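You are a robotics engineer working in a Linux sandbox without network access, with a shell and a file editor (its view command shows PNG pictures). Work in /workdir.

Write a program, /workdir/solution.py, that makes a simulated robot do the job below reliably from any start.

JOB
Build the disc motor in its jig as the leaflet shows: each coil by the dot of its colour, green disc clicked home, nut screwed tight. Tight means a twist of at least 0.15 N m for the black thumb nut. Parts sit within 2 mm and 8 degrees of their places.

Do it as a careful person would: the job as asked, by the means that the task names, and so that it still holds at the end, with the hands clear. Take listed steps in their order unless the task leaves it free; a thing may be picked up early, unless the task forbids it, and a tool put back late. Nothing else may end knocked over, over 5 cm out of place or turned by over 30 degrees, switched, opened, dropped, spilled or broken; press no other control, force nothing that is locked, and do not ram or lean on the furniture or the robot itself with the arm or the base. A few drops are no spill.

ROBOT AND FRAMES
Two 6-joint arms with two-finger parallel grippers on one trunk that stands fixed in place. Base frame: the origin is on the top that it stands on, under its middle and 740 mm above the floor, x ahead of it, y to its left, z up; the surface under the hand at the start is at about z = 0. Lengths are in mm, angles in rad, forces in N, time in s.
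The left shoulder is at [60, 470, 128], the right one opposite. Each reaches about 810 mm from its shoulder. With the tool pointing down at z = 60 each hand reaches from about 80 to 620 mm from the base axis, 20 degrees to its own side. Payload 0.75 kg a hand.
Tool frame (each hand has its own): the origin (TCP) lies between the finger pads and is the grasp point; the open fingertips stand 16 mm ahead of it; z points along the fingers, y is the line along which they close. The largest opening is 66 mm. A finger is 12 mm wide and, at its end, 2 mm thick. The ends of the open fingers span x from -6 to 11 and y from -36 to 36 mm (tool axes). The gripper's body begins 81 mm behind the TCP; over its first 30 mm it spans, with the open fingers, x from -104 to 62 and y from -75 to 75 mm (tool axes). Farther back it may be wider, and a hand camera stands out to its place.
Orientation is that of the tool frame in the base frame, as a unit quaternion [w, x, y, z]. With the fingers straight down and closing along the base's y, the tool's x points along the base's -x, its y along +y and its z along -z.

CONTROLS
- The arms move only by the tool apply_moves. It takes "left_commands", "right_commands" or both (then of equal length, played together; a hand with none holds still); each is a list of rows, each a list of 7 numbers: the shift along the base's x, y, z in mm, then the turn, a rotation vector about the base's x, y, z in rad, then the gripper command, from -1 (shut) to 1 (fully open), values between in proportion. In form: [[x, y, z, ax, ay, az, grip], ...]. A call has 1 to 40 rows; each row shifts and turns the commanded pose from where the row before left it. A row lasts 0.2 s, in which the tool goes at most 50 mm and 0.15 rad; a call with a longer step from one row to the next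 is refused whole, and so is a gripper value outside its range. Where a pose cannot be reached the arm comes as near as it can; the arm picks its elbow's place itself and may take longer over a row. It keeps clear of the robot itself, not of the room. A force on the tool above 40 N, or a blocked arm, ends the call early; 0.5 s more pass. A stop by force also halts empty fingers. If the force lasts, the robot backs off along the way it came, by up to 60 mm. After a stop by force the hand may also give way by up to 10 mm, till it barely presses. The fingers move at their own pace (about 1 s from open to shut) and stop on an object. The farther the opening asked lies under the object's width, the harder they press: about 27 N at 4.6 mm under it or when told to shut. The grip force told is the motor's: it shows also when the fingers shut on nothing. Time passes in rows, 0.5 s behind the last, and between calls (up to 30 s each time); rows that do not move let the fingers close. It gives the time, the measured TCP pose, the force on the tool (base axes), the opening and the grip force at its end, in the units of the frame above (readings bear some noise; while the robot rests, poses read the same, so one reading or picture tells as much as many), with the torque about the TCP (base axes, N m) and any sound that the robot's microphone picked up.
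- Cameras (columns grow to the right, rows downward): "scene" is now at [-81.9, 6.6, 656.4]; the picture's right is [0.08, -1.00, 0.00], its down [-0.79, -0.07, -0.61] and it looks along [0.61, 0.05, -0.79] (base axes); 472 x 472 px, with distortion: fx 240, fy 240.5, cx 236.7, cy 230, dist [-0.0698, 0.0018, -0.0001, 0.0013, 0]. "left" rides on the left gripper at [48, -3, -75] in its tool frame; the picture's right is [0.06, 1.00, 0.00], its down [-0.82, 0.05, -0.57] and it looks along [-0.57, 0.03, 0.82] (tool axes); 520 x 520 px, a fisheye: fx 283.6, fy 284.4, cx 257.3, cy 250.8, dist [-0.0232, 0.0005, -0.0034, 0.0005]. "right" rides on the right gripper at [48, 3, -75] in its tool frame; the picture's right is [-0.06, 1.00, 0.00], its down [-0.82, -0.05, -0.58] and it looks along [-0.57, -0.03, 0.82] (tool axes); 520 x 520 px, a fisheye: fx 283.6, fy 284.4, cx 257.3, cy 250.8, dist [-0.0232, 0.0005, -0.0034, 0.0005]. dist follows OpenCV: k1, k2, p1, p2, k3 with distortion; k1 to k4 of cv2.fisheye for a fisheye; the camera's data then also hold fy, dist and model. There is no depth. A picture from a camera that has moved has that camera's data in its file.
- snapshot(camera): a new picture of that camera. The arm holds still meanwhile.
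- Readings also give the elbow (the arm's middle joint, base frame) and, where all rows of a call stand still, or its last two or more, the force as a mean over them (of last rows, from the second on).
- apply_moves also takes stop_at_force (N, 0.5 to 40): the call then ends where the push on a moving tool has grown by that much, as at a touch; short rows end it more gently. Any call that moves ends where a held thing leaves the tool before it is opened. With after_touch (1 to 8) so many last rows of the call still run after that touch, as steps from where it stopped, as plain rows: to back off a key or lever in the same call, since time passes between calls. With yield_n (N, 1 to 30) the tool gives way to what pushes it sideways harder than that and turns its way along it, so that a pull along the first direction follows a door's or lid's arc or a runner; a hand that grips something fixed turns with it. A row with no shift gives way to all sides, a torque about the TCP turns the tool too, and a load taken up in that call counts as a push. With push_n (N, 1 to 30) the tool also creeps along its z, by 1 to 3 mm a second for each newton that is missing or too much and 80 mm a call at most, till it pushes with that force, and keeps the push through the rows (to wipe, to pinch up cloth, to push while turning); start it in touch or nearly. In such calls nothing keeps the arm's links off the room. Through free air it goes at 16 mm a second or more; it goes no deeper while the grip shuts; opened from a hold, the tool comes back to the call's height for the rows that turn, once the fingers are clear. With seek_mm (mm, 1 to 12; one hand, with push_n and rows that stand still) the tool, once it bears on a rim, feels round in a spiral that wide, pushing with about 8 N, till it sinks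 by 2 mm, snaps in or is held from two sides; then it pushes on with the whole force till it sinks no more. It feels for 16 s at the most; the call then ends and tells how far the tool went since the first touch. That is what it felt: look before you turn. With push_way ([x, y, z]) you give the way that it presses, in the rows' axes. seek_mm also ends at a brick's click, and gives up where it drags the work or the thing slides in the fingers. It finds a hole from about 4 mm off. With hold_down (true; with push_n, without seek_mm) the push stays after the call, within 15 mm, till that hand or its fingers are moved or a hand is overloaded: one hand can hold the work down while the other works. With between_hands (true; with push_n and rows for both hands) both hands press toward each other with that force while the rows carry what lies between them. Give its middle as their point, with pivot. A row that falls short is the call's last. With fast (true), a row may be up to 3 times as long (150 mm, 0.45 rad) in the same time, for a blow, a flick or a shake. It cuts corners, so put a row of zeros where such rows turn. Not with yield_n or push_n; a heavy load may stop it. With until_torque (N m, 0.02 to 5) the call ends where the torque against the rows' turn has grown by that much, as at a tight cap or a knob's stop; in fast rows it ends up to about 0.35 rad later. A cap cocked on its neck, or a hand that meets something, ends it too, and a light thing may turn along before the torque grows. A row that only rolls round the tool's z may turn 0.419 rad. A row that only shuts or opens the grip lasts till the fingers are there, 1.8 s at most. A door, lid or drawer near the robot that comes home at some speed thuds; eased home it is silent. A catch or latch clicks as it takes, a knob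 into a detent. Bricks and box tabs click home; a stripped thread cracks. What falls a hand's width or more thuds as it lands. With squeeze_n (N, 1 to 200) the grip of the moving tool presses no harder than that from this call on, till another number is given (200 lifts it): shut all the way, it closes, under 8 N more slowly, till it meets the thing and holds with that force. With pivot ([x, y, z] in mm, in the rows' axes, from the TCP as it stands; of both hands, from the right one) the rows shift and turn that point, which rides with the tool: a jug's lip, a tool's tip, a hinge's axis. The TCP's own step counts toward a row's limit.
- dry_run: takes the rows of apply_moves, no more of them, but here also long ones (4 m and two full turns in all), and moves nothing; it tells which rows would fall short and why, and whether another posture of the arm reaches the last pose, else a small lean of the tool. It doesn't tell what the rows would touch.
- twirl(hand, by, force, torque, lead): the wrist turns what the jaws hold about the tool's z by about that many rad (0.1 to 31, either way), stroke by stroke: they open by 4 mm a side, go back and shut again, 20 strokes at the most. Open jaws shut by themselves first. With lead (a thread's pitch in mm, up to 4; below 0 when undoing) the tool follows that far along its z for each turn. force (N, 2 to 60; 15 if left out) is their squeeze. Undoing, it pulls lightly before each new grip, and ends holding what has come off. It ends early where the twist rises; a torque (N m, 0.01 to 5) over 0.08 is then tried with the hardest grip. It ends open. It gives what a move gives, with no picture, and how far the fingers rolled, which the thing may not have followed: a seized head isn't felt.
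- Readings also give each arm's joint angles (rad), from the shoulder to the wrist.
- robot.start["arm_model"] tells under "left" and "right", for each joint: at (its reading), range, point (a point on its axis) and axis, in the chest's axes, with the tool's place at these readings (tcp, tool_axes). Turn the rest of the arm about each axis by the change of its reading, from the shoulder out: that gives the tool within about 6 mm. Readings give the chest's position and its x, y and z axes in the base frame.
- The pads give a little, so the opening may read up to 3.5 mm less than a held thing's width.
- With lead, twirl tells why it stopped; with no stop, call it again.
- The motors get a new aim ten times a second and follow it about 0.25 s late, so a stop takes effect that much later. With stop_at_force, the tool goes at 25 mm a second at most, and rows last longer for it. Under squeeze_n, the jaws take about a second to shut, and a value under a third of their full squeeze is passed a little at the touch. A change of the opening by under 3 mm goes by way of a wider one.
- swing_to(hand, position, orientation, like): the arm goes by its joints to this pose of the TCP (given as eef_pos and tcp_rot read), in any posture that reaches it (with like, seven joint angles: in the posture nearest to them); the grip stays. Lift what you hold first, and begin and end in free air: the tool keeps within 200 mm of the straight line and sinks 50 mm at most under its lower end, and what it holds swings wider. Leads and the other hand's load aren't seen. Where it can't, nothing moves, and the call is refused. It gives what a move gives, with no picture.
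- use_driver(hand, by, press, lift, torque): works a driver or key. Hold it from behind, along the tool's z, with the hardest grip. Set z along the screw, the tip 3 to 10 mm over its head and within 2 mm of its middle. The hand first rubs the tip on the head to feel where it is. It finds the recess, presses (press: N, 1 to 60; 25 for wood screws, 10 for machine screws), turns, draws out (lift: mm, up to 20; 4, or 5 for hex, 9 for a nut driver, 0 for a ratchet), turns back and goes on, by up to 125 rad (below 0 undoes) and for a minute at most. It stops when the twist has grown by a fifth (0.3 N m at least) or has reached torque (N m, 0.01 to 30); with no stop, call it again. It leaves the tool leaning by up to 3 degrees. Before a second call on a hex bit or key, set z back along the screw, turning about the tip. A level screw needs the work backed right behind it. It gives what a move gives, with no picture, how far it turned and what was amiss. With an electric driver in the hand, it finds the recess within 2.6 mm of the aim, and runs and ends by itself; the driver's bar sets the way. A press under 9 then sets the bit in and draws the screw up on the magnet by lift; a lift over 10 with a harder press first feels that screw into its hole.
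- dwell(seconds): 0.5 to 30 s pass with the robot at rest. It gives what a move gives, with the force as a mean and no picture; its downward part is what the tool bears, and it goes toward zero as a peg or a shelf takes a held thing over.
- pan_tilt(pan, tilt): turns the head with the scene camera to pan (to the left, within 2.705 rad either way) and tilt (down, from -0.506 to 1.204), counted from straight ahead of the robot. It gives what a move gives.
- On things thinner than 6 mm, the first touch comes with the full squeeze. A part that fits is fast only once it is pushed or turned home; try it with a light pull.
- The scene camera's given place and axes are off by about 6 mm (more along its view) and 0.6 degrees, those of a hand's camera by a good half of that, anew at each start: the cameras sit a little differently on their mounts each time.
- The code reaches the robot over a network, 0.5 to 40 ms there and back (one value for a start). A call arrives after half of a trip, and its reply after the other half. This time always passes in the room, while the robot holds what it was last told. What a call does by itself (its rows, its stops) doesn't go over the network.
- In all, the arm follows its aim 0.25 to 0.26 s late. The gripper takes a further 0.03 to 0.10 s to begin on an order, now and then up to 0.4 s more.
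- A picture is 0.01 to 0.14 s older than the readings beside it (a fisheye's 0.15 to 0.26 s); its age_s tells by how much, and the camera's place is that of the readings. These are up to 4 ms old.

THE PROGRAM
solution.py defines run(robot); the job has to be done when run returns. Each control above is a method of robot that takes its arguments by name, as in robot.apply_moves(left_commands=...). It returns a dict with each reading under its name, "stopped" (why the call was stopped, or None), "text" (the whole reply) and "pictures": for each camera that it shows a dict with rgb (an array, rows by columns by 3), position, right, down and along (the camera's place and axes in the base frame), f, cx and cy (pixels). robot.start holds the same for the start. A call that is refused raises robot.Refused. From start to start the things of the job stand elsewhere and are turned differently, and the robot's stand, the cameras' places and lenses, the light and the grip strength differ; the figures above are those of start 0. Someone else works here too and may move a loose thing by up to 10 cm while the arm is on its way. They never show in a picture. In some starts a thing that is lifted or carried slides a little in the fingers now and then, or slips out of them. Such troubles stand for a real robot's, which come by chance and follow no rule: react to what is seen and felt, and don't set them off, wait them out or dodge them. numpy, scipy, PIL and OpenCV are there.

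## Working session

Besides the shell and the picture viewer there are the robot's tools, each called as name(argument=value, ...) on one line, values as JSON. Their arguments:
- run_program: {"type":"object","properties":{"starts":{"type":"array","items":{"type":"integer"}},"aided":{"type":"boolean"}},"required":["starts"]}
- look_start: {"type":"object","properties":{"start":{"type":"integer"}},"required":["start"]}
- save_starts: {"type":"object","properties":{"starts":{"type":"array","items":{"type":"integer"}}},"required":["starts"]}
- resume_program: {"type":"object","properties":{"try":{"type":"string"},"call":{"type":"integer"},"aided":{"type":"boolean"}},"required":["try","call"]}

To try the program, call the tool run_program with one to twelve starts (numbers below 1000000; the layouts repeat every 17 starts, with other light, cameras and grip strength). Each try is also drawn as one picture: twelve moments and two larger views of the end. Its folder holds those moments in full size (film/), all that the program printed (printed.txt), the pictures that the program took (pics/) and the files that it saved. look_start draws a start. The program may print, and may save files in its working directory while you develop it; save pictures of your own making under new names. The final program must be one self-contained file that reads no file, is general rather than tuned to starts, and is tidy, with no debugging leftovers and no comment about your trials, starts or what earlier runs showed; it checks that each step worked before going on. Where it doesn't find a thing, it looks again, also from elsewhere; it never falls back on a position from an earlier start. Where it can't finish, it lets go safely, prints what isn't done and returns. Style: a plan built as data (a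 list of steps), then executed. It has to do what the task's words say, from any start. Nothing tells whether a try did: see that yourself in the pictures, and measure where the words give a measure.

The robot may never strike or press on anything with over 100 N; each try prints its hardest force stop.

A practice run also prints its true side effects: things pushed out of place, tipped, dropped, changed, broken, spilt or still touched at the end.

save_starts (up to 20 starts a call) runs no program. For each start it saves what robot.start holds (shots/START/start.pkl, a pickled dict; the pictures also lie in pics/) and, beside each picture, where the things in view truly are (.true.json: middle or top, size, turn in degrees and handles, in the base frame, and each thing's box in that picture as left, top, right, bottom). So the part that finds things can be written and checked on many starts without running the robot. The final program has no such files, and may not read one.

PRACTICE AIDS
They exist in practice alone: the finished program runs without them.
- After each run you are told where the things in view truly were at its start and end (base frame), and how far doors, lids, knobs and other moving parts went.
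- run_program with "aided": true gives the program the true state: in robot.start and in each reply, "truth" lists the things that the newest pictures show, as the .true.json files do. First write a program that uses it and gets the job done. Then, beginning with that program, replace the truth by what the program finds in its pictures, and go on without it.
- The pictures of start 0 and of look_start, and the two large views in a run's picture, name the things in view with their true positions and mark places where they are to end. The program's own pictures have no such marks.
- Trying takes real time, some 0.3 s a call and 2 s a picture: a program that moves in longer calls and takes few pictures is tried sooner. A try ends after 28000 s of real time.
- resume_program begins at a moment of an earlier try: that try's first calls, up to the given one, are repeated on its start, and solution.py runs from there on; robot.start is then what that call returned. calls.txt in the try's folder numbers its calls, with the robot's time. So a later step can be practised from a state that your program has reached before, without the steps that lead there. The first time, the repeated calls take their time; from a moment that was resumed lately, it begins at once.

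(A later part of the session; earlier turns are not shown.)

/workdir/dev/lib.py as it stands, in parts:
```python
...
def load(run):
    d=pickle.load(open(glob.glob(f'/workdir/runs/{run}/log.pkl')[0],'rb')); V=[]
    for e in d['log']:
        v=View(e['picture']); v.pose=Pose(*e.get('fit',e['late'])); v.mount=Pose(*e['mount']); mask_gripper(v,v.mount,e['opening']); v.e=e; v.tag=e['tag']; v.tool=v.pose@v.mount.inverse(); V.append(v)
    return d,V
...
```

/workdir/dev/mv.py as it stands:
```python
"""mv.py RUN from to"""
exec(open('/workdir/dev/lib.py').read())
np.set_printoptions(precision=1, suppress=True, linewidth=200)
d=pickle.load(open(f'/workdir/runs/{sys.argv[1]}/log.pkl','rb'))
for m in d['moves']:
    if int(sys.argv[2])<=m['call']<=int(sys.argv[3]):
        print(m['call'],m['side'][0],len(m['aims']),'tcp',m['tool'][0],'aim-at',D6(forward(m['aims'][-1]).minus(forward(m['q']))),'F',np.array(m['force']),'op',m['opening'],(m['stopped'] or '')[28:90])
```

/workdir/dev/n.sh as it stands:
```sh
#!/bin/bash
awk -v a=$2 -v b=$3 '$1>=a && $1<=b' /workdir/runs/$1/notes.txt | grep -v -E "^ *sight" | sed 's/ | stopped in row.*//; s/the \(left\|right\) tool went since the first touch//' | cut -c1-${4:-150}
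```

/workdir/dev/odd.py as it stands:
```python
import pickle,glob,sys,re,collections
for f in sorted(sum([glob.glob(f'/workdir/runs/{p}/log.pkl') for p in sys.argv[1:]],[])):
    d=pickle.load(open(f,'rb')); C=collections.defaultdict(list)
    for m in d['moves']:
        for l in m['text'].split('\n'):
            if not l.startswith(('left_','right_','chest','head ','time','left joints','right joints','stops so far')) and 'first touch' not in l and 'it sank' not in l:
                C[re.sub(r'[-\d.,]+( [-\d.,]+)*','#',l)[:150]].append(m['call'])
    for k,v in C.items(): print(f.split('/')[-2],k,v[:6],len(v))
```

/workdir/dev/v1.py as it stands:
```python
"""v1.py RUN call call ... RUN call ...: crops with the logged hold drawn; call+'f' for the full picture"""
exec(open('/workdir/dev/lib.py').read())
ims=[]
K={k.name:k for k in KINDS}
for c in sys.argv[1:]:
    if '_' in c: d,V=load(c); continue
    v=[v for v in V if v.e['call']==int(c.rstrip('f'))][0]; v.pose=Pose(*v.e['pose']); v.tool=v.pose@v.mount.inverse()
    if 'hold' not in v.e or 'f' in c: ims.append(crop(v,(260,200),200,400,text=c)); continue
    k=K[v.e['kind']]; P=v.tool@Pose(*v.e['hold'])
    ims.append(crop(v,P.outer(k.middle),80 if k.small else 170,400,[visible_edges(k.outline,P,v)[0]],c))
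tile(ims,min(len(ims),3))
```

run_program(starts=[17,19,21,25,27,28,30,31,32,33,54,18])

```text
start 17: the program ran to its end; ended at 789 s after 424 calls; force stops 0; side effects: none; picture: runs/028_start17/film.png
truly, at the start (base frame, mm): red motor coil middle [470.0, 120.0, 25.0], turned 106.0 degrees; yellow motor coil middle [316.0, 190.0, 25.0], turned -45.0 degrees; blue motor coil middle [359.0, 145.0, 25.0], turned -90.0 degrees; red motor coil middle [359.0, 205.0, 25.0], turned -90.0 degrees; yellow motor coil middle [261.0, 52.0, 25.0], turned -68.0 degrees; blue motor coil middle [403.0, 206.0, 25.0], turned -55.0 degrees; steel thrust bearing middle [248.0, 160.0, 20.0], turned -72.0 degrees; motor rotor middle [452.0, -204.0, 32.0], turned -172.0 degrees; brass collar middle [508.0, 195.0, 11.0], turned 18.0 degrees; green contact disc middle [251.0, -198.0, 22.0], turned -105.0 degrees; black thumb nut middle [452.0, 278.0, 22.0], turned -38.0 degrees; grey work shirt middle [338.0, -421.0, 46.0], its own corners (two of the hem, then the upper outer ends) [[433.0, -463.0, 2.0], [404.0, -445.0, 2.0], [435.0, -382.0, 31.0], [433.0, -394.0, 4.0]], the middle of its top edge [280.0, -399.0, 80.0], 12% lying open; blue work shirt middle [326.0, 488.0, 44.0], its own corners (two of the hem, then the upper outer ends) [[233.0, 480.0, 3.0], [336.0, 505.0, 2.0], [245.0, 364.0, 12.0], [258.0, 547.0, 1.0]], the middle of its top edge [434.0, 456.0, 5.0], 12% lying open; motor stator middle [359.0, 25.0, 58.0], turned -90.0 degrees; motor board middle [359.0, 25.0, 12.0], turned -90.0 degrees
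truly, at the end (base frame, mm): red motor coil middle [359.0, -14.0, 35.0], turned 90.0 degrees; yellow motor coil middle [393.0, 6.0, 35.0], turned -30.0 degrees; blue motor coil middle [324.0, 6.0, 35.0], turned -150.0 degrees; motor rotor middle [359.0, 26.0, 65.0], turned -163.0 degrees; brass collar middle [359.0, 26.0, 87.0], turned 167.0 degrees; green contact disc middle [359.0, 26.0, 51.0], turned 179.0 degrees; black thumb nut middle [359.0, 26.0, 99.0], turned -97.0 degrees; grey work shirt middle [338.0, -421.0, 46.0], its own corners (two of the hem, then the upper outer ends) [[433.0, -463.0, 2.0], [404.0, -445.0, 2.0], [435.0, -382.0, 31.0], [433.0, -394.0, 4.0]], the middle of its top edge [280.0, -399.0, 80.0], 12% lying open; blue work shirt middle [326.0, 488.0, 44.0], its own corners (two of the hem, then the upper outer ends) [[233.0, 480.0, 3.0], [336.0, 505.0, 2.0], [245.0, 364.0, 12.0], [258.0, 547.0, 1.0]], the middle of its top edge [434.0, 456.0, 5.0], 12% lying open
The motor is built and its nut is tight.
1457 s; 54 SETBACK it slid in the fingers ; seeks 3

start 19: the program ran to its end; ended at 893 s after 462 calls; force stops 0; side effects: none; picture: runs/028_start19/film.png
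truly, at the start (base frame, mm): red motor coil middle [407.0, 62.0, 25.0], turned -13.0 degrees; yellow motor coil middle [302.0, 82.0, 25.0], turned 94.0 degrees; blue motor coil middle [329.0, 33.0, 25.0], turned -170.0 degrees; red motor coil middle [330.0, 124.0, 25.0], turned 95.0 degrees; yellow motor coil middle [196.0, 47.0, 12.0], turned -100.0 degrees; blue motor coil middle [429.0, 105.0, 25.0], turned -90.0 degrees; steel thrust bearing middle [204.0, -140.0, 5.0], turned 62.0 degrees; motor rotor middle [456.0, -307.0, 32.0], turned -87.0 degrees; brass collar middle [202.0, -9.0, 5.0], turned 146.0 degrees; green contact disc middle [287.0, -240.0, 22.0], turned -90.0 degrees; black thumb nut middle [429.0, 170.0, 22.0], turned -90.0 degrees; motor stator middle [359.0, -75.0, 58.0], turned -90.0 degrees; motor board middle [359.0, -75.0, 12.0], turned -90.0 degrees; blue work shirt middle [325.0, 388.0, 44.0], its own corners (two of the hem, then the upper outer ends) [[233.0, 380.0, 3.0], [336.0, 406.0, 2.0], [245.0, 264.0, 12.0], [258.0, 447.0, 1.0]], the middle of its top edge [434.0, 356.0, 5.0], 12% lying open; motor leaflet middle [626.0, -7.0, 133.0], turned -91.0 degrees
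truly, at the end (base frame, mm): yellow motor coil middle [393.0, -96.0, 35.0], turned 151.0 degrees; red motor coil middle [359.0, -115.0, 35.0], turned 90.0 degrees; yellow motor coil middle [324.0, -56.0, 35.0], turned -120.0 degrees; blue motor coil middle [324.0, -95.0, 35.0], turned -150.0 degrees; motor rotor middle [359.0, -76.0, 65.0], turned -71.0 degrees; brass collar middle [358.0, -76.0, 87.0], turned 179.0 degrees; green contact disc middle [359.0, -75.0, 51.0], turned -94.0 degrees; black thumb nut middle [359.0, -75.0, 99.0], turned -179.0 degrees; blue work shirt middle [325.0, 388.0, 44.0], its own corners (two of the hem, then the upper outer ends) [[233.0, 380.0, 3.0], [336.0, 406.0, 2.0], [245.0, 264.0, 12.0], [258.0, 447.0, 1.0]], the middle of its top edge [434.0, 356.0, 5.0], 12% lying open; grey work shirt middle [338.0, -521.0, 46.0], its own corners (two of the hem, then the upper outer ends) [[433.0, -563.0, 2.0], [404.0, -545.0, 2.0], [435.0, -481.0, 31.0], [433.0, -494.0, 4.0]], the middle of its top edge [280.0, -499.0, 80.0], 12% lying open; motor stator middle [359.0, -75.0, 58.0], turned -90.0 degrees; motor board middle [359.0, -75.0, 12.0], turned -90.0 degrees
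The motor is built and its nut is tight.
1603 s;  ; seeks 7

start 21: the program ran to its end; ended at 767 s after 458 calls; force stops 0; side effects: none; picture: runs/028_start21/film.png
truly, at the start (base frame, mm): red motor coil middle [393.0, 59.0, 25.0], turned 73.0 degrees; yellow motor coil middle [199.0, 126.0, 25.0], turned -18.0 degrees; blue motor coil middle [309.0, 45.0, 25.0], turned -90.0 degrees; red motor coil middle [268.0, 179.0, 25.0], turned 159.0 degrees; yellow motor coil middle [154.0, 41.0, 16.0], turned -179.0 degrees; blue motor coil middle [398.0, 108.0, 25.0], turned -18.0 degrees; steel thrust bearing middle [140.0, -140.0, 5.0], turned -13.0 degrees; motor rotor middle [375.0, -303.0, 33.0], turned -164.0 degrees; brass collar middle [249.0, 95.0, 20.0], turned -6.0 degrees; green contact disc middle [192.0, -285.0, 22.0], turned -69.0 degrees; black thumb nut middle [352.0, 237.0, 7.0], turned 15.0 degrees; motor stator middle [309.0, -75.0, 58.0], turned -90.0 degrees; motor board middle [309.0, -75.0, 12.0], turned -90.0 degrees; blue work shirt middle [276.0, 388.0, 44.0], its own corners (two of the hem, then the upper outer ends) [[183.0, 380.0, 3.0], [286.0, 406.0, 2.0], [195.0, 264.0, 12.0], [208.0, 447.0, 1.0]], the middle of its top edge [384.0, 356.0, 5.0], 12% lying open; motor leaflet middle [575.0, -86.0, 133.0], turned -92.0 degrees
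truly, at the end (base frame, mm): red motor coil middle [309.0, -114.0, 35.0], turned 90.0 degrees; yellow motor coil middle [344.0, -95.0, 35.0], turned -30.0 degrees; red motor coil middle [308.0, -35.0, 35.0], turned 90.0 degrees; yellow motor coil middle [274.0, -55.0, 35.0], turned -30.0 degrees; blue motor coil middle [274.0, -95.0, 35.0], turned -150.0 degrees; motor rotor middle [308.0, -75.0, 65.0], turned -135.0 degrees; brass collar middle [308.0, -75.0, 87.0], turned -19.0 degrees; green contact disc middle [309.0, -75.0, 51.0], turned -9.0 degrees; black thumb nut middle [201.0, 69.0, 29.0], turned -56.0 degrees; blue work shirt middle [276.0, 388.0, 44.0], its own corners (two of the hem, then the upper outer ends) [[183.0, 380.0, 3.0], [286.0, 406.0, 2.0], [195.0, 264.0, 12.0], [208.0, 447.0, 1.0]], the middle of its top edge [384.0, 356.0, 5.0], 12% lying open; grey work shirt middle [288.0, -521.0, 46.0], its own corners (two of the hem, then the upper outer ends) [[383.0, -563.0, 2.0], [354.0, -545.0, 2.0], [385.0, -481.0, 31.0], [383.0, -494.0, 4.0]], the middle of its top edge [230.0, -499.0, 80.0], 12% lying open; motor stator middle [309.0, -75.0, 58.0], turned -90.0 degrees; motor board middle [309.0, -75.0, 12.0], turned -90.0 degrees
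Stopped at the nut: no loose nut is to be seen.
Not done: nut
1437 s; 312 SETBACK the right arm was stopped on its way ; seeks 1

start 25: the program ran to its end; ended at 232 s after 147 calls; force stops 0; side effects: motor stator is still touched; motor coil yellow is still touched; shirt grey is still touched; picture: runs/028_start25/film.png
truly, at the start (base frame, mm): red motor coil middle [408.0, 106.0, 25.0], turned 178.0 degrees; yellow motor coil middle [205.0, 178.0, 25.0], turned -41.0 degrees; blue motor coil middle [321.0, 133.0, 25.0], turned 77.0 degrees; red motor coil middle [300.0, 239.0, 25.0], turned -67.0 degrees; yellow motor coil middle [264.0, 136.0, 25.0], turned 151.0 degrees; blue motor coil middle [414.0, 226.0, 25.0], turned 34.0 degrees; steel thrust bearing middle [291.0, 311.0, 12.0], turned -31.0 degrees; motor rotor middle [381.0, -140.0, 32.0], turned -90.0 degrees; brass collar middle [144.0, 148.0, 5.0], turned 66.0 degrees; green contact disc middle [223.0, -211.0, 22.0], turned 6.0 degrees; black thumb nut middle [336.0, 334.0, 7.0], turned -159.0 degrees; grey work shirt middle [322.0, -418.0, 55.0], its own corners (two of the hem, then the upper outer ends) [[383.0, -463.0, 2.0], [354.0, -445.0, 2.0], [400.0, -359.0, 21.0], [383.0, -394.0, 1.0]], the middle of its top edge [321.0, -369.0, 76.0], 12% lying open; blue work shirt middle [276.0, 488.0, 44.0], its own corners (two of the hem, then the upper outer ends) [[183.0, 480.0, 3.0], [286.0, 505.0, 2.0], [195.0, 364.0, 12.0], [208.0, 547.0, 1.0]], the middle of its top edge [384.0, 456.0, 5.0], 12% lying open
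truly, at the end (base frame, mm): yellow motor coil middle [275.0, 46.0, 35.0], turned -30.0 degrees; blue motor coil middle [344.0, 45.0, 35.0], turned -150.0 degrees; red motor coil middle [309.0, 65.0, 35.0], turned -91.0 degrees; yellow motor coil middle [344.0, 6.0, 35.0], turned 150.0 degrees; blue motor coil middle [414.0, 226.0, 25.0], turned 34.0 degrees; steel thrust bearing middle [291.0, 311.0, 12.0], turned -32.0 degrees; motor rotor middle [381.0, -140.0, 32.0], turned -90.0 degrees; brass collar middle [144.0, 148.0, 5.0], turned 66.0 degrees; green contact disc middle [223.0, -211.0, 22.0], turned 6.0 degrees; black thumb nut middle [336.0, 334.0, 7.0], turned -159.0 degrees; motor stator middle [309.0, 25.0, 58.0], turned -90.0 degrees; motor board middle [309.0, 25.0, 12.0], turned -90.0 degrees; grey work shirt middle [322.0, -419.0, 55.0], its own corners (two of the hem, then the upper outer ends) [[383.0, -463.0, 2.0], [354.0, -445.0, 2.0], [400.0, -359.0, 21.0], [383.0, -394.0, 1.0]], the middle of its top edge [321.0, -369.0, 75.0], 12% lying open; motor leaflet middle [561.0, 43.0, 133.0], turned -90.0 degrees; blue work shirt middle [276.0, 488.0, 44.0], its own corners (two of the hem, then the upper outer ends) [[183.0, 480.0, 3.0], [286.0, 505.0, 2.0], [195.0, 364.0, 12.0], [208.0, 547.0, 1.0]], the middle of its top edge [384.0, 456.0, 5.0], 12% lying open
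lf.send(self.within_row_limits(list(np.linspace(self.aim, aim, 4)[1:])))
    ~~~~~~~~~^^^^^^^^^^^^^^^^^^^^^^^^^^^^^^^^^^^^^^^^^^^^^^^^^^^^^^^^^^^^^^^^^
  File "solution.py", line 1857, in send
    a0, q0 = self.aim.copy(), self.q.copy(); ok = _send(self, aims, **k); r = self.reply
                                                  ~~~~~^^^^^^^^^^^^^^^^^
  File "solution.py", line 846, in send
    self.order(self.robot.apply_moves, **{self.side + "_commands": rows[first:first + 40]}, **options)
    ~~~~~~~~~~^^^^^^^^^^^^^^^^^^^^^^^^^^^^^^^^^^^^^^^^^^^^^^^^^^^^^^^^^^^^^^^^^^^^^^^^^^^^^^^^^^^^^^^^
  File "solution.py", line 837, in order
    self.read(control(**arguments))
              ~~~~~~~^^^^^^^^^^^^^
  File "solution.py", line 1830, in call
    if _time.time() - T0 > CAP: raise TimeoutError('dev cap')
                                ^^^^^^^^^^^^^^^^^^^^^^^^^^^^^
TimeoutError: dev cap

2703 s; 55 SETBACK it is no longer where it was seen ; seeks 2

start 27: the program ran to its end; ended at 886 s after 441 calls; force stops 0; side effects: none; picture: runs/028_start27/film.png
truly, at the start (base frame, mm): red motor coil middle [371.0, 63.0, 25.0], turned 85.0 degrees; yellow motor coil middle [228.0, 90.0, 25.0], turned -105.0 degrees; blue motor coil middle [313.0, 69.0, 25.0], turned -54.0 degrees; red motor coil middle [314.0, 138.0, 25.0], turned 82.0 degrees; yellow motor coil middle [193.0, -5.0, 10.0], turned 116.0 degrees; blue motor coil middle [424.0, 135.0, 25.0], turned -150.0 degrees; steel thrust bearing middle [254.0, 179.0, 20.0], turned -11.0 degrees; motor rotor middle [434.0, -313.0, 32.0], turned -87.0 degrees; brass collar middle [471.0, -57.0, 20.0], turned 151.0 degrees; green contact disc middle [202.0, -208.0, 18.0], turned -46.0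 degrees; black thumb nut middle [401.0, 197.0, 22.0], turned 87.0 degrees; motor stator middle [359.0, -75.0, 58.0], turned -90.0 degrees; motor board middle [359.0, -75.0, 12.0], turned -90.0 degrees; blue work shirt middle [326.0, 388.0, 44.0], its own corners (two of the hem, then the upper outer ends) [[233.0, 380.0, 3.0], [336.0, 405.0, 2.0], [245.0, 264.0, 12.0], [258.0, 447.0, 1.0]], the middle of its top edge [434.0, 356.0, 5.0], 12% lying open; motor leaflet middle [631.0, -91.0, 133.0], turned -88.0 degrees
truly, at the end (base frame, mm): red motor coil middle [358.0, -115.0, 35.0], turned 90.0 degrees; yellow motor coil middle [393.0, -95.0, 35.0], turned -30.0 degrees; yellow motor coil middle [324.0, -55.0, 35.0], turned 149.0 degrees; blue motor coil middle [325.0, -95.0, 35.0], turned -150.0 degrees; motor rotor middle [359.0, -75.0, 65.0], turned -45.0 degrees; brass collar middle [359.0, -75.0, 87.0], turned 150.0 degrees; green contact disc middle [359.0, -75.0, 51.0], turned -74.0 degrees; black thumb nut middle [359.0, -75.0, 99.0], turned 30.0 degrees; blue work shirt middle [326.0, 388.0, 44.0], its own corners (two of the hem, then the upper outer ends) [[233.0, 380.0, 3.0], [336.0, 405.0, 2.0], [245.0, 264.0, 12.0], [258.0, 447.0, 1.0]], the middle of its top edge [434.0, 356.0, 5.0], 12% lying open; grey work shirt middle [338.0, -521.0, 46.0], its own corners (two of the hem, then the upper outer ends) [[433.0, -563.0, 2.0], [404.0, -545.0, 2.0], [435.0, -482.0, 31.0], [433.0, -494.0, 4.0]], the middle of its top edge [280.0, -499.0, 80.0], 12% lying open; motor stator middle [359.0, -75.0, 58.0], turned -90.0 degrees; motor board middle [359.0, -75.0, 12.0], turned -90.0 degrees
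The motor is built and its nut is tight.
1650 s;  ; seeks 4

start 28: the program ran to its end; ended at 1029 s after 524 calls; force stops 0; side effects: none; picture: runs/028_start28/film.png
truly, at the start (base frame, mm): red motor coil middle [462.0, -41.0, 25.0], turned 4.0 degrees; yellow motor coil middle [289.0, 105.0, 25.0], turned -90.0 degrees; blue motor coil middle [359.0, 45.0, 25.0], turned -90.0 degrees; red motor coil middle [359.0, 105.0, 25.0], turned -90.0 degrees; yellow motor coil middle [197.0, -1.0, 13.0], turned -83.0 degrees; blue motor coil middle [451.0, 60.0, 25.0], turned 51.0 degrees; steel thrust bearing middle [191.0, 60.0, 5.0], turned 56.0 degrees; motor rotor middle [434.0, -254.0, 34.0], turned 11.0 degrees; brass collar middle [333.0, 147.0, 20.0], turned -2.0 degrees; green contact disc middle [250.0, -299.0, 22.0], turned -172.0 degrees; black thumb nut middle [459.0, 169.0, 22.0], turned -5.0 degrees; motor stator middle [359.0, -75.0, 58.0], turned -90.0 degrees; motor board middle [359.0, -75.0, 12.0], turned -90.0 degrees; blue work shirt middle [325.0, 388.0, 44.0], its own corners (two of the hem, then the upper outer ends) [[233.0, 380.0, 3.0], [336.0, 406.0, 2.0], [245.0, 264.0, 12.0], [258.0, 447.0, 1.0]], the middle of its top edge [434.0, 356.0, 5.0], 12% lying open; motor leaflet middle [619.0, -78.0, 133.0], turned -90.0 degrees; grey work shirt middle [338.0, -521.0, 46.0], its own corners (two of the hem, then the upper outer ends) [[433.0, -563.0, 2.0], [404.0, -545.0, 2.0], [435.0, -481.0, 31.0], [433.0, -494.0, 4.0]], the middle of its top edge [280.0, -499.0, 80.0], 12% lying open
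truly, at the end (base frame, mm): red motor coil middle [360.0, -114.0, 35.0], turned 90.0 degrees; yellow motor coil middle [394.0, -94.0, 35.0], turned -30.0 degrees; blue motor coil middle [325.0, -94.0, 35.0], turned 31.0 degrees; motor rotor middle [360.0, -74.0, 65.0], turned 42.0 degrees; brass collar middle [359.0, -74.0, 87.0], turned 25.0 degrees; green contact disc middle [360.0, -74.0, 51.0], turned -68.0 degrees; black thumb nut middle [360.0, -74.0, 99.0], turned -47.0 degrees; blue work shirt middle [325.0, 388.0, 44.0], its own corners (two of the hem, then the upper outer ends) [[233.0, 380.0, 3.0], [336.0, 406.0, 2.0], [245.0, 264.0, 12.0], [258.0, 447.0, 1.0]], the middle of its top edge [434.0, 356.0, 5.0], 12% lying open; grey work shirt middle [338.0, -521.0, 46.0], its own corners (two of the hem, then the upper outer ends) [[433.0, -563.0, 2.0], [404.0, -545.0, 2.0], [435.0, -481.0, 31.0], [433.0, -494.0, 4.0]], the middle of its top edge [280.0, -499.0, 80.0], 12% lying open; motor stator middle [360.0, -74.0, 58.0], turned -90.0 degrees; motor board middle [359.0, -75.0, 12.0], turned -90.0 degrees
The motor is built and its nut is tight.
1755 s; 192 SETBACK there is no way to go on with it as it; 219 SETBACK there is no way to go on with it as it; 241 SETBACK there is no way to go on with it as it ; seeks 4

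start 30: the program ran to its end; ended at 881 s after 469 calls; force stops 0; side effects: none; picture: runs/028_start30/film.png
truly, at the start (base frame, mm): red motor coil middle [458.0, 31.0, 25.0], turned 50.0 degrees; yellow motor coil middle [268.0, 88.0, 25.0], turned -123.0 degrees; blue motor coil middle [359.0, 45.0, 25.0], turned -90.0 degrees; red motor coil middle [342.0, 133.0, 25.0], turned 4.0 degrees; yellow motor coil middle [232.0, -42.0, 25.0], turned 180.0 degrees; blue motor coil middle [464.0, 84.0, 25.0], turned 14.0 degrees; steel thrust bearing middle [462.0, 153.0, 20.0], turned -16.0 degrees; motor rotor middle [362.0, -231.0, 32.0], turned -16.0 degrees; brass collar middle [191.0, 107.0, 5.0], turned 78.0 degrees; green contact disc middle [203.0, -258.0, 18.0], turned 38.0 degrees; black thumb nut middle [403.0, 196.0, 22.0], turned -137.0 degrees; motor stator middle [359.0, -75.0, 58.0], turned -90.0 degrees; motor board middle [359.0, -75.0, 12.0], turned -90.0 degrees; blue work shirt middle [325.0, 388.0, 44.0], its own corners (two of the hem, then the upper outer ends) [[233.0, 380.0, 3.0], [336.0, 406.0, 2.0], [245.0, 264.0, 12.0], [258.0, 447.0, 1.0]], the middle of its top edge [434.0, 356.0, 5.0], 12% lying open; motor leaflet middle [623.0, -87.0, 133.0], turned -91.0 degrees; grey work shirt middle [338.0, -521.0, 46.0], its own corners (two of the hem, then the upper outer ends) [[433.0, -563.0, 2.0], [404.0, -545.0, 2.0], [435.0, -481.0, 31.0], [433.0, -494.0, 4.0]], the middle of its top edge [280.0, -499.0, 80.0], 12% lying open
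truly, at the end (base frame, mm): red motor coil middle [358.0, -115.0, 35.0], turned 90.0 degrees; blue motor coil middle [324.0, -95.0, 35.0], turned -149.0 degrees; red motor coil middle [359.0, -35.0, 35.0], turned -90.0 degrees; yellow motor coil middle [393.0, -95.0, 35.0], turned -30.0 degrees; motor rotor middle [359.0, -75.0, 65.0], turned 14.0 degrees; brass collar middle [359.0, -75.0, 87.0], turned 64.0 degrees; green contact disc middle [359.0, -75.0, 51.0], turned 112.0 degrees; black thumb nut middle [359.0, -75.0, 99.0], turned 167.0 degrees; blue work shirt middle [325.0, 388.0, 44.0], its own corners (two of the hem, then the upper outer ends) [[233.0, 380.0, 3.0], [336.0, 406.0, 2.0], [245.0, 264.0, 12.0], [258.0, 447.0, 1.0]], the middle of its top edge [434.0, 356.0, 5.0], 12% lying open; grey work shirt middle [338.0, -521.0, 46.0], its own corners (two of the hem, then the upper outer ends) [[433.0, -563.0, 2.0], [404.0, -545.0, 2.0], [435.0, -481.0, 31.0], [433.0, -494.0, 4.0]], the middle of its top edge [280.0, -499.0, 80.0], 12% lying open; motor stator middle [359.0, -75.0, 58.0], turned -90.0 degrees; motor board middle [359.0, -75.0, 12.0], turned -90.0 degrees
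The motor is built and its nut is tight.
1573 s; 102 SETBACK it slid in the fingers; 205 SETBACK it slid in the fingers; 233 SETBACK it slid in the fingers; 325 SETBACK it is no longer where it was seen ; seeks 3

start 31: the program ran to its end; ended at 908 s after 474 calls; force stops 0; side effects: none; picture: runs/028_start31/film.png
truly, at the start (base frame, mm): red motor coil middle [445.0, 32.0, 25.0], turned 116.0 degrees; yellow motor coil middle [249.0, 96.0, 25.0], turned 46.0 degrees; blue motor coil middle [359.0, 45.0, 25.0], turned -90.0 degrees; red motor coil middle [374.0, 87.0, 25.0], turned 165.0 degrees; yellow motor coil middle [241.0, -19.0, 25.0], turned -111.0 degrees; blue motor coil middle [480.0, 107.0, 25.0], turned 67.0 degrees; steel thrust bearing middle [414.0, 220.0, 5.0], turned -79.0 degrees; motor rotor middle [374.0, -308.0, 32.0], turned 169.0 degrees; brass collar middle [200.0, 118.0, 5.0], turned -4.0 degrees; green contact disc middle [209.0, -227.0, 19.0], turned 117.0 degrees; black thumb nut middle [457.0, 173.0, 22.0], turned -26.0 degrees; motor stator middle [359.0, -75.0, 58.0], turned -90.0 degrees; motor board middle [359.0, -75.0, 12.0], turned -90.0 degrees; blue work shirt middle [326.0, 388.0, 44.0], its own corners (two of the hem, then the upper outer ends) [[233.0, 380.0, 3.0], [336.0, 405.0, 2.0], [245.0, 264.0, 12.0], [258.0, 447.0, 1.0]], the middle of its top edge [434.0, 356.0, 5.0], 12% lying open; motor leaflet middle [617.0, -36.0, 133.0], turned -91.0 degrees
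truly, at the end (base frame, mm): yellow motor coil middle [325.0, -54.0, 35.0], turned 150.0 degrees; red motor coil middle [359.0, -114.0, 35.0], turned -90.0 degrees; yellow motor coil middle [394.0, -94.0, 35.0], turned 150.0 degrees; blue motor coil middle [325.0, -94.0, 35.0], turned 30.0 degrees; motor rotor middle [359.0, -75.0, 65.0], turned -71.0 degrees; brass collar middle [359.0, -75.0, 87.0], turned 114.0 degrees; green contact disc middle [359.0, -75.0, 51.0], turned -151.0 degrees; black thumb nut middle [359.0, -75.0, 99.0], turned -74.0 degrees; blue work shirt middle [326.0, 388.0, 44.0], its own corners (two of the hem, then the upper outer ends) [[233.0, 380.0, 3.0], [336.0, 405.0, 2.0], [245.0, 264.0, 12.0], [258.0, 447.0, 1.0]], the middle of its top edge [434.0, 356.0, 5.0], 12% lying open; grey work shirt middle [338.0, -521.0, 46.0], its own corners (two of the hem, then the upper outer ends) [[433.0, -563.0, 2.0], [404.0, -545.0, 2.0], [435.0, -482.0, 31.0], [433.0, -494.0, 4.0]], the middle of its top edge [280.0, -499.0, 80.0], 12% lying open; motor stator middle [359.0, -75.0, 58.0], turned -90.0 degrees; motor board middle [359.0, -75.0, 12.0], turned -90.0 degrees
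The motor is built and its nut is tight.
1617 s; 105 SETBACK it slid in the fingers ; seeks 3

start 32: the program ran to its end; ended at 760 s after 407 calls; force stops 0; side effects: none; picture: runs/028_start32/film.png
truly, at the start (base frame, mm): red motor coil middle [429.0, 45.0, 25.0], turned -90.0 degrees; yellow motor coil middle [194.0, 80.0, 10.0], turned 40.0 degrees; blue motor coil middle [359.0, 45.0, 25.0], turned -90.0 degrees; red motor coil middle [380.0, 99.0, 25.0], turned 50.0 degrees; yellow motor coil middle [303.0, 64.0, 25.0], turned 163.0 degrees; blue motor coil middle [429.0, 105.0, 25.0], turned -90.0 degrees; steel thrust bearing middle [262.0, -18.0, 20.0], turned -52.0 degrees; motor rotor middle [431.0, -240.0, 32.0], turned -90.0 degrees; brass collar middle [476.0, 39.0, 20.0], turned -124.0 degrees; green contact disc middle [231.0, -238.0, 22.0], turned -138.0 degrees; black thumb nut middle [400.0, 156.0, 22.0], turned -25.0 degrees; motor stator middle [359.0, -75.0, 58.0], turned -90.0 degrees; motor board middle [359.0, -75.0, 12.0], turned -90.0 degrees; blue work shirt middle [326.0, 388.0, 44.0], its own corners (two of the hem, then the upper outer ends) [[233.0, 380.0, 3.0], [336.0, 405.0, 2.0], [245.0, 264.0, 12.0], [258.0, 447.0, 1.0]], the middle of its top edge [434.0, 356.0, 5.0], 12% lying open; motor leaflet middle [619.0, -72.0, 133.0], turned -88.0 degrees; grey work shirt middle [338.0, -521.0, 46.0], its own corners (two of the hem, then the upper outer ends) [[433.0, -563.0, 2.0], [404.0, -545.0, 2.0], [435.0, -482.0, 31.0], [433.0, -494.0, 4.0]], the middle of its top edge [280.0, -499.0, 80.0], 12% lying open
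truly, at the end (base frame, mm): yellow motor coil middle [394.0, -96.0, 35.0], turned 150.0 degrees; red motor coil middle [359.0, -115.0, 35.0], turned 89.0 degrees; blue motor coil middle [325.0, -96.0, 35.0], turned -150.0 degrees; motor rotor middle [359.0, -75.0, 65.0], turned -91.0 degrees; brass collar middle [360.0, -76.0, 87.0], turned -124.0 degrees; green contact disc middle [359.0, -75.0, 51.0], turned -156.0 degrees; black thumb nut middle [359.0, -75.0, 99.0], turned -91.0 degrees; blue work shirt middle [326.0, 388.0, 44.0], its own corners (two of the hem, then the upper outer ends) [[233.0, 380.0, 3.0], [336.0, 405.0, 2.0], [245.0, 264.0, 12.0], [258.0, 447.0, 1.0]], the middle of its top edge [434.0, 356.0, 5.0], 12% lying open; grey work shirt middle [338.0, -521.0, 46.0], its own corners (two of the hem, then the upper outer ends) [[433.0, -563.0, 2.0], [404.0, -545.0, 2.0], [435.0, -482.0, 31.0], [433.0, -494.0, 4.0]], the middle of its top edge [280.0, -499.0, 80.0], 12% lying open; motor stator middle [359.0, -75.0, 58.0], turned -90.0 degrees
The motor is built and its nut is tight.
1405 s;  ; seeks 4

start 33: the program ran to its end; ended at 765 s after 402 calls; force stops 0; side effects: none; picture: runs/028_start33/film.png
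truly, at the start (base frame, mm): red motor coil middle [457.0, 32.0, 25.0], turned 141.0 degrees; yellow motor coil middle [234.0, 123.0, 25.0], turned 169.0 degrees; blue motor coil middle [346.0, 73.0, 25.0], turned -156.0 degrees; red motor coil middle [362.0, 130.0, 25.0], turned -73.0 degrees; yellow motor coil middle [238.0, 55.0, 25.0], turned -71.0 degrees; blue motor coil middle [429.0, 105.0, 25.0], turned -90.0 degrees; steel thrust bearing middle [374.0, 179.0, 20.0], turned 54.0 degrees; motor rotor middle [431.0, -240.0, 32.0], turned -90.0 degrees; brass collar middle [240.0, -42.0, 20.0], turned 92.0 degrees; green contact disc middle [205.0, -243.0, 18.0], turned -159.0 degrees; black thumb nut middle [478.0, 218.0, 7.0], turned 100.0 degrees; motor stator middle [359.0, -75.0, 58.0], turned -90.0 degrees; motor board middle [359.0, -75.0, 12.0], turned -90.0 degrees; blue work shirt middle [325.0, 388.0, 44.0], its own corners (two of the hem, then the upper outer ends) [[233.0, 380.0, 3.0], [336.0, 406.0, 2.0], [245.0, 264.0, 12.0], [258.0, 447.0, 1.0]], the middle of its top edge [434.0, 356.0, 5.0], 12% lying open; motor leaflet middle [629.0, -120.0, 133.0], turned -91.0 degrees
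truly, at the end (base frame, mm): red motor coil middle [360.0, -114.0, 35.0], turned 90.0 degrees; blue motor coil middle [325.0, -94.0, 35.0], turned -149.0 degrees; yellow motor coil middle [394.0, -94.0, 35.0], turned -30.0 degrees; motor rotor middle [360.0, -75.0, 65.0], turned -90.0 degrees; brass collar middle [359.0, -75.0, 87.0], turned 123.0 degrees; green contact disc middle [359.0, -74.0, 51.0], turned 96.0 degrees; black thumb nut middle [359.0, -74.0, 99.0], turned 88.0 degrees; blue work shirt middle [325.0, 388.0, 44.0], its own corners (two of the hem, then the upper outer ends) [[233.0, 380.0, 3.0], [336.0, 406.0, 2.0], [245.0, 264.0, 12.0], [258.0, 447.0, 1.0]], the middle of its top edge [434.0, 356.0, 5.0], 12% lying open; grey work shirt middle [338.0, -521.0, 46.0], its own corners (two of the hem, then the upper outer ends) [[433.0, -563.0, 2.0], [404.0, -545.0, 2.0], [435.0, -481.0, 31.0], [433.0, -494.0, 4.0]], the middle of its top edge [280.0, -499.0, 80.0], 12% lying open; motor stator middle [359.0, -74.0, 58.0], turned -90.0 degrees; motor board middle [359.0, -75.0, 12.0], turned -90.0 degrees
The motor is built and its nut is tight.
1397 s;  ; seeks 3

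start 54: the program ran to its end; ended at 754 s after 394 calls; force stops 0; side effects: none; picture: runs/028_start54/film.png
truly, at the start (base frame, mm): red motor coil middle [423.0, -2.0, 25.0], turned -94.0 degrees; yellow motor coil middle [256.0, 116.0, 25.0], turned -70.0 degrees; blue motor coil middle [321.0, 32.0, 25.0], turned 96.0 degrees; red motor coil middle [312.0, 82.0, 25.0], turned 136.0 degrees; yellow motor coil middle [177.0, 46.0, 25.0], turned 142.0 degrees; blue motor coil middle [357.0, 137.0, 25.0], turned 31.0 degrees; steel thrust bearing middle [171.0, 114.0, 20.0], turned 27.0 degrees; motor rotor middle [378.0, -306.0, 32.0], turned -138.0 degrees; brass collar middle [215.0, -1.0, 20.0], turned -35.0 degrees; green contact disc middle [179.0, -284.0, 22.0], turned 101.0 degrees; black thumb nut middle [427.0, 172.0, 22.0], turned -147.0 degrees; motor stator middle [309.0, -75.0, 58.0], turned -90.0 degrees; motor board middle [309.0, -75.0, 12.0], turned -90.0 degrees; blue work shirt middle [276.0, 388.0, 44.0], its own corners (two of the hem, then the upper outer ends) [[183.0, 380.0, 3.0], [286.0, 406.0, 2.0], [195.0, 264.0, 12.0], [208.0, 447.0, 1.0]], the middle of its top edge [384.0, 356.0, 5.0], 12% lying open; motor leaflet middle [579.0, -51.0, 133.0], turned -92.0 degrees
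truly, at the end (base frame, mm): red motor coil middle [309.0, -115.0, 35.0], turned -90.0 degrees; yellow motor coil middle [344.0, -95.0, 35.0], turned 149.0 degrees; blue motor coil middle [275.0, -94.0, 35.0], turned 31.0 degrees; motor rotor middle [309.0, -75.0, 65.0], turned -109.0 degrees; brass collar middle [309.0, -75.0, 87.0], turned -96.0 degrees; green contact disc middle [309.0, -75.0, 51.0], turned 25.0 degrees; black thumb nut middle [309.0, -75.0, 99.0], turned -173.0 degrees; blue work shirt middle [276.0, 388.0, 44.0], its own corners (two of the hem, then the upper outer ends) [[183.0, 380.0, 3.0], [286.0, 406.0, 2.0], [195.0, 264.0, 12.0], [208.0, 447.0, 1.0]], the middle of its top edge [384.0, 356.0, 5.0], 12% lying open; grey work shirt middle [288.0, -521.0, 46.0], its own corners (two of the hem, then the upper outer ends) [[383.0, -563.0, 2.0], [354.0, -545.0, 2.0], [385.0, -481.0, 31.0], [383.0, -494.0, 4.0]], the middle of its top edge [230.0, -499.0, 80.0], 12% lying open; motor stator middle [309.0, -75.0, 58.0], turned -90.0 degrees; motor board middle [309.0, -75.0, 12.0], turned -90.0 degrees
The motor is built and its nut is tight.
1498 s;  ; seeks 5

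start 18: the program ran to its end; ended at 946 s after 477 calls; force stops 0; side effects: none; picture: runs/028_start18/film.png
truly, at the start (base frame, mm): red motor coil middle [429.0, 45.0, 25.0], turned -90.0 degrees; yellow motor coil middle [250.0, 120.0, 25.0], turned 80.0 degrees; blue motor coil middle [383.0, 58.0, 25.0], turned -108.0 degrees; red motor coil middle [308.0, 138.0, 25.0], turned 105.0 degrees; yellow motor coil middle [231.0, 9.0, 25.0], turned -82.0 degrees; blue motor coil middle [429.0, 105.0, 25.0], turned -90.0 degrees; steel thrust bearing middle [404.0, 210.0, 12.0], turned -174.0 degrees; motor rotor middle [366.0, -245.0, 33.0], turned 94.0 degrees; brass collar middle [521.0, -32.0, 5.0], turned -166.0 degrees; green contact disc middle [189.0, -260.0, 16.0], turned -139.0 degrees; black thumb nut middle [447.0, 219.0, 7.0], turned 6.0 degrees; motor stator middle [359.0, -75.0, 58.0], turned -90.0 degrees; motor board middle [359.0, -75.0, 12.0], turned -90.0 degrees; blue work shirt middle [325.0, 388.0, 44.0], its own corners (two of the hem, then the upper outer ends) [[233.0, 380.0, 3.0], [336.0, 406.0, 2.0], [245.0, 264.0, 12.0], [258.0, 447.0, 1.0]], the middle of its top edge [434.0, 356.0, 5.0], 12% lying open; motor leaflet middle [629.0, -75.0, 133.0], turned -90.0 degrees
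truly, at the end (base frame, mm): red motor coil middle [360.0, -114.0, 35.0], turned -90.0 degrees; red motor coil middle [360.0, -35.0, 35.0], turned 90.0 degrees; yellow motor coil middle [394.0, -95.0, 35.0], turned 150.0 degrees; blue motor coil middle [325.0, -95.0, 35.0], turned -150.0 degrees; motor rotor middle [360.0, -75.0, 65.0], turned 124.0 degrees; brass collar middle [359.0, -75.0, 87.0], turned -120.0 degrees; green contact disc middle [360.0, -75.0, 51.0], turned -51.0 degrees; black thumb nut middle [360.0, -75.0, 99.0], turned -11.0 degrees; blue work shirt middle [325.0, 388.0, 44.0], its own corners (two of the hem, then the upper outer ends) [[233.0, 380.0, 3.0], [336.0, 406.0, 2.0], [245.0, 264.0, 12.0], [258.0, 447.0, 1.0]], the middle of its top edge [434.0, 356.0, 5.0], 12% lying open; grey work shirt middle [338.0, -521.0, 46.0], its own corners (two of the hem, then the upper outer ends) [[433.0, -563.0, 2.0], [404.0, -545.0, 2.0], [435.0, -481.0, 31.0], [433.0, -494.0, 4.0]], the middle of its top edge [280.0, -499.0, 80.0], 12% lying open; motor stator middle [360.0, -75.0, 58.0], turned -90.0 degrees
The motor is built and its nut is tight.
1754 s; 127 SETBACK it slid in the fingers; 164 SETBACK it is no longer where it was seen ; seeks 7
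```

```bash
cd /workdir; dev/n.sh 028_start21 285 460 | head -40; python dev/mv.py 028_start21 300 316; echo; dev/n.sh 028_start28 150 275 | grep -v ' at '; python dev/odd.py '028*' | grep -v snap | cut -c1-200; python dev/v1.py 028_start21 $(python - <<'E'
import pickle
d=pickle.load(open('/workdir/runs/028_start21/log.pkl','rb'))
print(*[str(e['call']) for e in d['log'] if 286<e['call']<335][:9])
E
)
```

```text
  287 held [ 0.3 -0.3 -0.9 -0.  -0.2  0. ] 0.66 24.3
  289 held [-0.1  0.2  0.1 -0.  -0.1  0. ] 0.73 24.3
  292 settled [-0.5  0.5 47.2  0.1 -0.   0.1]
  292    at [-0.5  0.5 47.2  0.1 -0.   0.1]
  293    at [-0.9  1.  36.7 -0.7  0.7  0.2]
  294    at [-0.2  0.4 24.6  0.   0.1  0.1]
  295    at [ 0.   0.1 11.8  0.1 -0.  -0.2]
  296    at [ 0.1 -0.   4.5 -0.  -0.1 -0.1]
  297    at [ 0.  -0.2  1.4 -0.2  0.1 -0.1]
  299 held [-1.  -0.4  1.1 -0.   0.4 -0. ] 0.76 24.3
  299    at [ 0.8  0.5  0.2 -0.6  0.4 -0.1]
  303 check [ 0.2  0.9  0.2  0.  -0.  -0. ] 0.71
  303 STEP rotor 1027
  303 == rotor right 0.0 slant 0.0 True [  67.6 -227.2   32.5] [ 0.   0.  48.2]
  305 hover [-2.  -0.8 -0.2  0.  -0.3 -0. ] 0.76
  308 at part [-0.5 -0.7 -1.8 -0.2  0.4 -0.4]
  311 held [ 0.2 -0.6 -0.3  0.2 -0.4  0. ] 0.82 42.6
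  312 SETBACK the right arm was stopped on its way
  317 seen rotor [  64.8 -229.3   32.3] 1.17 0.66
  317 == rotor right 0.0 slant 0.0 True [  64.8 -229.3   32.3] [ 0.   0.  48.2]
  319 hover [-0.4  0.2 -0.1 -0.1 -0.1 -0. ] 0.76
  324 at part [-0.   0.7 -1.4  0.2 -0.1 -0.4]
  327 held [ 0.4  0.4 -0.2  0.  -0.1 -0. ] 0.81 42.6
  329 held [ 0.3  0.2 -0.3 -0.2  0.2  0. ] 0.8 42.6
  334 settled [ 0.2  0.3 56.4  0.2 -0.1 -0.3]
  334    at [ 0.2  0.3 56.4  0.2 -0.1 -0.3]
  335    at [ 0.5  2.2 47.6 -0.2  0.3 -0.3]
  336    at [ 0.9  0.2 35.5 -0.1 -0.1  0.1]
  337    at [-0.2 -0.2 23.  -0.   0.  -0.1]
  338    at [-0.2 -0.1 10.4  0.   0.   0.2]
  339    at [-0.8 -0.3  0.2 -0.5  0.5  0.2]
  341 held [ 0. -0.  0. -0. -0.  0.] 0.83 42.6
  341    at [-0.7 -0.4  0.2 -0.5  0.5  0.2]
  345 check [-0.3  0.1  1.2 -0.4  0.3  0. ] 0.81
  345 STEP collar 1120
  345 == collar right 5.04 slant 24.0 True [-61.2 170.3  18.5] [ 0.   0.  82.2]
  347 hover [ 2.3  0.2  0.4  0.2 -0.2 -0. ] 0.77
  354 at part [-0.7  1.4  1.5  0.6  0.5  0.5]
  357 held [ 4.6  1.3 -0.  -1.2 -0.3  0.5] 0.75 20.5
  359 held [ 0.4 -0.  -0.1  0.   0.3 -0. ] 0.7 20.5
300 r 3 tcp [ 1.5  2.6 73.4] aim-at [ 0.3  0.3 -0.1  0.1 -0.1  0.1] F [-0.9 -3.  -0.9] op 24.3 
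301 r 2 tcp [ 1.   2.3 73.5] aim-at [ 0.8  0.6 -0.2  0.2 -0.2  0. ] F [-1.5 -2.5 -0.4] op 33.4 
302 r 8 tcp [  1.2   2.7 105. ] aim-at [ 1.2  1.   9.   1.  -0.7  0.1] F [ 1.2 -0.3 -1.9] op 33.4 
304 r 15 tcp [  69.3 -225.7   84.5] aim-at [-1.2 -2.9 -7.8 -0.5  1.  -0.2] F [1.  0.2 1.9] op 58.5 
306 r 1 tcp [  67.7 -226.5   76.8] aim-at [-0.7 -3.  -5.9 -0.5  0.8 -0.5] F [-0.7 -0.5 -0.1] op 58.5 
307 r 6 tcp [  67.5 -227.5   51.8] aim-at [-1.7 -3.2 -6.1 -0.6  1.  -0.2] F [0.4 0.7 2. ] op 58.5 
308 r 3 tcp [  67.7 -227.5   45.6] aim-at [-2.5 -2.3 -6.7 -0.4  1.1 -0.3] F [0.6 0.2 2.3] op 58.5 
309 r 2 tcp [  67.1 -227.1   45.5] aim-at [-2.  -2.7 -6.7 -0.5  0.9 -0.4] F [-1.7 -0.6  3.6] op 42.6 
310 r 6 tcp [  66.1 -228.    65.8] aim-at [ 4.7  0.6  8.5  0.6 -1.4 -0.2] F [ 1.   0.  -7.4] op 42.6 
312 r 14 tcp [  71.3 -176.9  130.7] aim-at [-68.8 178.6   9.   -0.8  -0.3  24.1] F [4.  1.2 0.6] op 0.0 ): the held thing left the tool; the commanded pose is now the
313 r 3 tcp [  71.4 -179.6  130.5] aim-at [-0.1  2.6  0.3 -0.   0.   0.3] F [4.4 2.1 0.3] op 0.0 
314 r 2 tcp [  71.1 -179.7  130.5] aim-at [ 0.2  2.8  0.3  0.  -0.   0.3] F [3.4 2.1 0.2] op 8.0 
315 r 8 tcp [  68.5 -181.   164.5] aim-at [ 2.3  3.7  5.5  0.4 -0.7  0.3] F [ 0.7 -0.3 -3.2] op 8.0 
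316 r 6 tcp [  18.7 -217.6  118.6] aim-at [-2.6  2.6 -4.8 -0.4  0.3  0.1] F [2.7 1.6 0.5] op 66.1 

  150 settled [ 0.4  0.2 23.7  0.  -0.4  0.5]
  152 SEEK : [-0.6, -0.8, -15.4]
  154 held [ 0.4 -0.3 -0.6 -0.1 -0.1  0.3] 0.81 22.8
  158 check [ 0.6  0.3  0.6  0.1 -0.3  0.2] 0.75
  158 STEP red coil 656
  158 == red coil left 1.0 slant 24.0 True [ -0.2 180.7  24.3] [ 0. 40. 25.]
  161 hover [-1.  -1.2  0.4 -0.1  0.1 -0.7] 0.79
  169 held [ 0.5  1.6 -0.9 -0.  -0.8  0.1] 0.78 22.8
  171 held [-0.1  0.   0.5  0.1  0.2 -0.4] 0.79 22.6
  172 settled [ 0.2  0.  21.7  0.1 -0.1  0.1]
  176 held [ 0.1 -0.  -0.2  0.1 -0.5  0.1] 0.83 22.6
  180 check [0.  0.4 0.4 0.2 0.1 0.4] 0.79
  180 STEP yellow coil 708
  180 == yellow coil right 33.3 slant 88.04 False [-162.5   75.4   13.1] [-220.   20.   12.]
  183 hover [ 0.1 -1.2  3.3  1.  -2.5 -0.7] 0.56
  192 held [-1.  -0.8 -0.2  0.   0.7  0.9] 0.7 25.6
  192 SETBACK there is no way to go on with it as it is held
  194 held [-0.   0.   0.   0.   0.3 -0. ] 0.7 25.6
  196 held [-0.   0.   0.   0.   0.1  0. ] 0.7 25.6
  199 down [ 1.9 -0.9 -0.3 -0.3 -0.3  0.4]
  204 seen yellow coil [-159.4   74.    12.7] 89.91 0.67
  206 == yellow coil left 12.41 slant 55.91 False [-159.4   74.    12.7] [-220.  140.    0.]
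  209 hover [-4.6 -3.9  2.4 -0.1  0.3  0.3] 0.46
  219 held [-4.  -0.9 -3.4  0.2 -6.2 -0.2] 0.59 25.9
  219 SETBACK there is no way to go on with it as it is held
  221 held [ 0.4 -0.1 -0.6  0.   0.2 -1.7] 0.56 25.9
  223 held [-3.4 -0.6  7.3  0.   1.2 -0.3] 0.58 25.9
  225 down [-0.5  0.3 -2.5  0.1  0.5  0.6]
  231 seen yellow coil [-165.7   73.4   14.2] 87.95 0.7
  233 == yellow coil right 33.3 slant 87.95 False [-165.7   73.4   14.2] [-220.   20.   12.]
  235 hover [ 0.6 -0.5  1.4  0.5 -2.4 -1.5] 0.52
  241 held [-0.1  1.3 -2.   0.   0.1  0.6] 0.62 24.6
  241 SETBACK there is no way to go on with it as it is held
  243 held [ 0.1  0.1 -0.2  0.  -0.2  0.2] 0.63 24.6
  245 held [ 0.1  0.1 -0.1  0.  -0.2  0.3] 0.64 24.6
  247 down [ 0.1 -0.3  1.  -0.4 -0.3  0.7]
  252 seen yellow coil [-163.5   73.8   12.6] 90.06 0.7
  254 == yellow coil left 8.87 slant 56.06 False [-163.5   73.8   12.6] [-220.  140.    0.]
  257 hover [-0.3 -3.7  2.1  0.5 -2.   0.7] 0.59
  266 held [-0.6  0.9 -0.6 -0.2 -3.5  2.5] 0.59 25.8
  268 held [-0.3 -0.1  0.9  0.   0.1 -0.2] 0.61 25.8
  270 down [ 0.5 -0.6  5.8  0.7 -1.  -1.3]
  273 == yellow coil right 0.52 slant 12.0 True [-219.5  139.4    9.4] [-34.6  20.   25. ]
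028_start21 stopped in row # (right hand): the held thing left the tool; the commanded pose is now the measured one [312] 1
```

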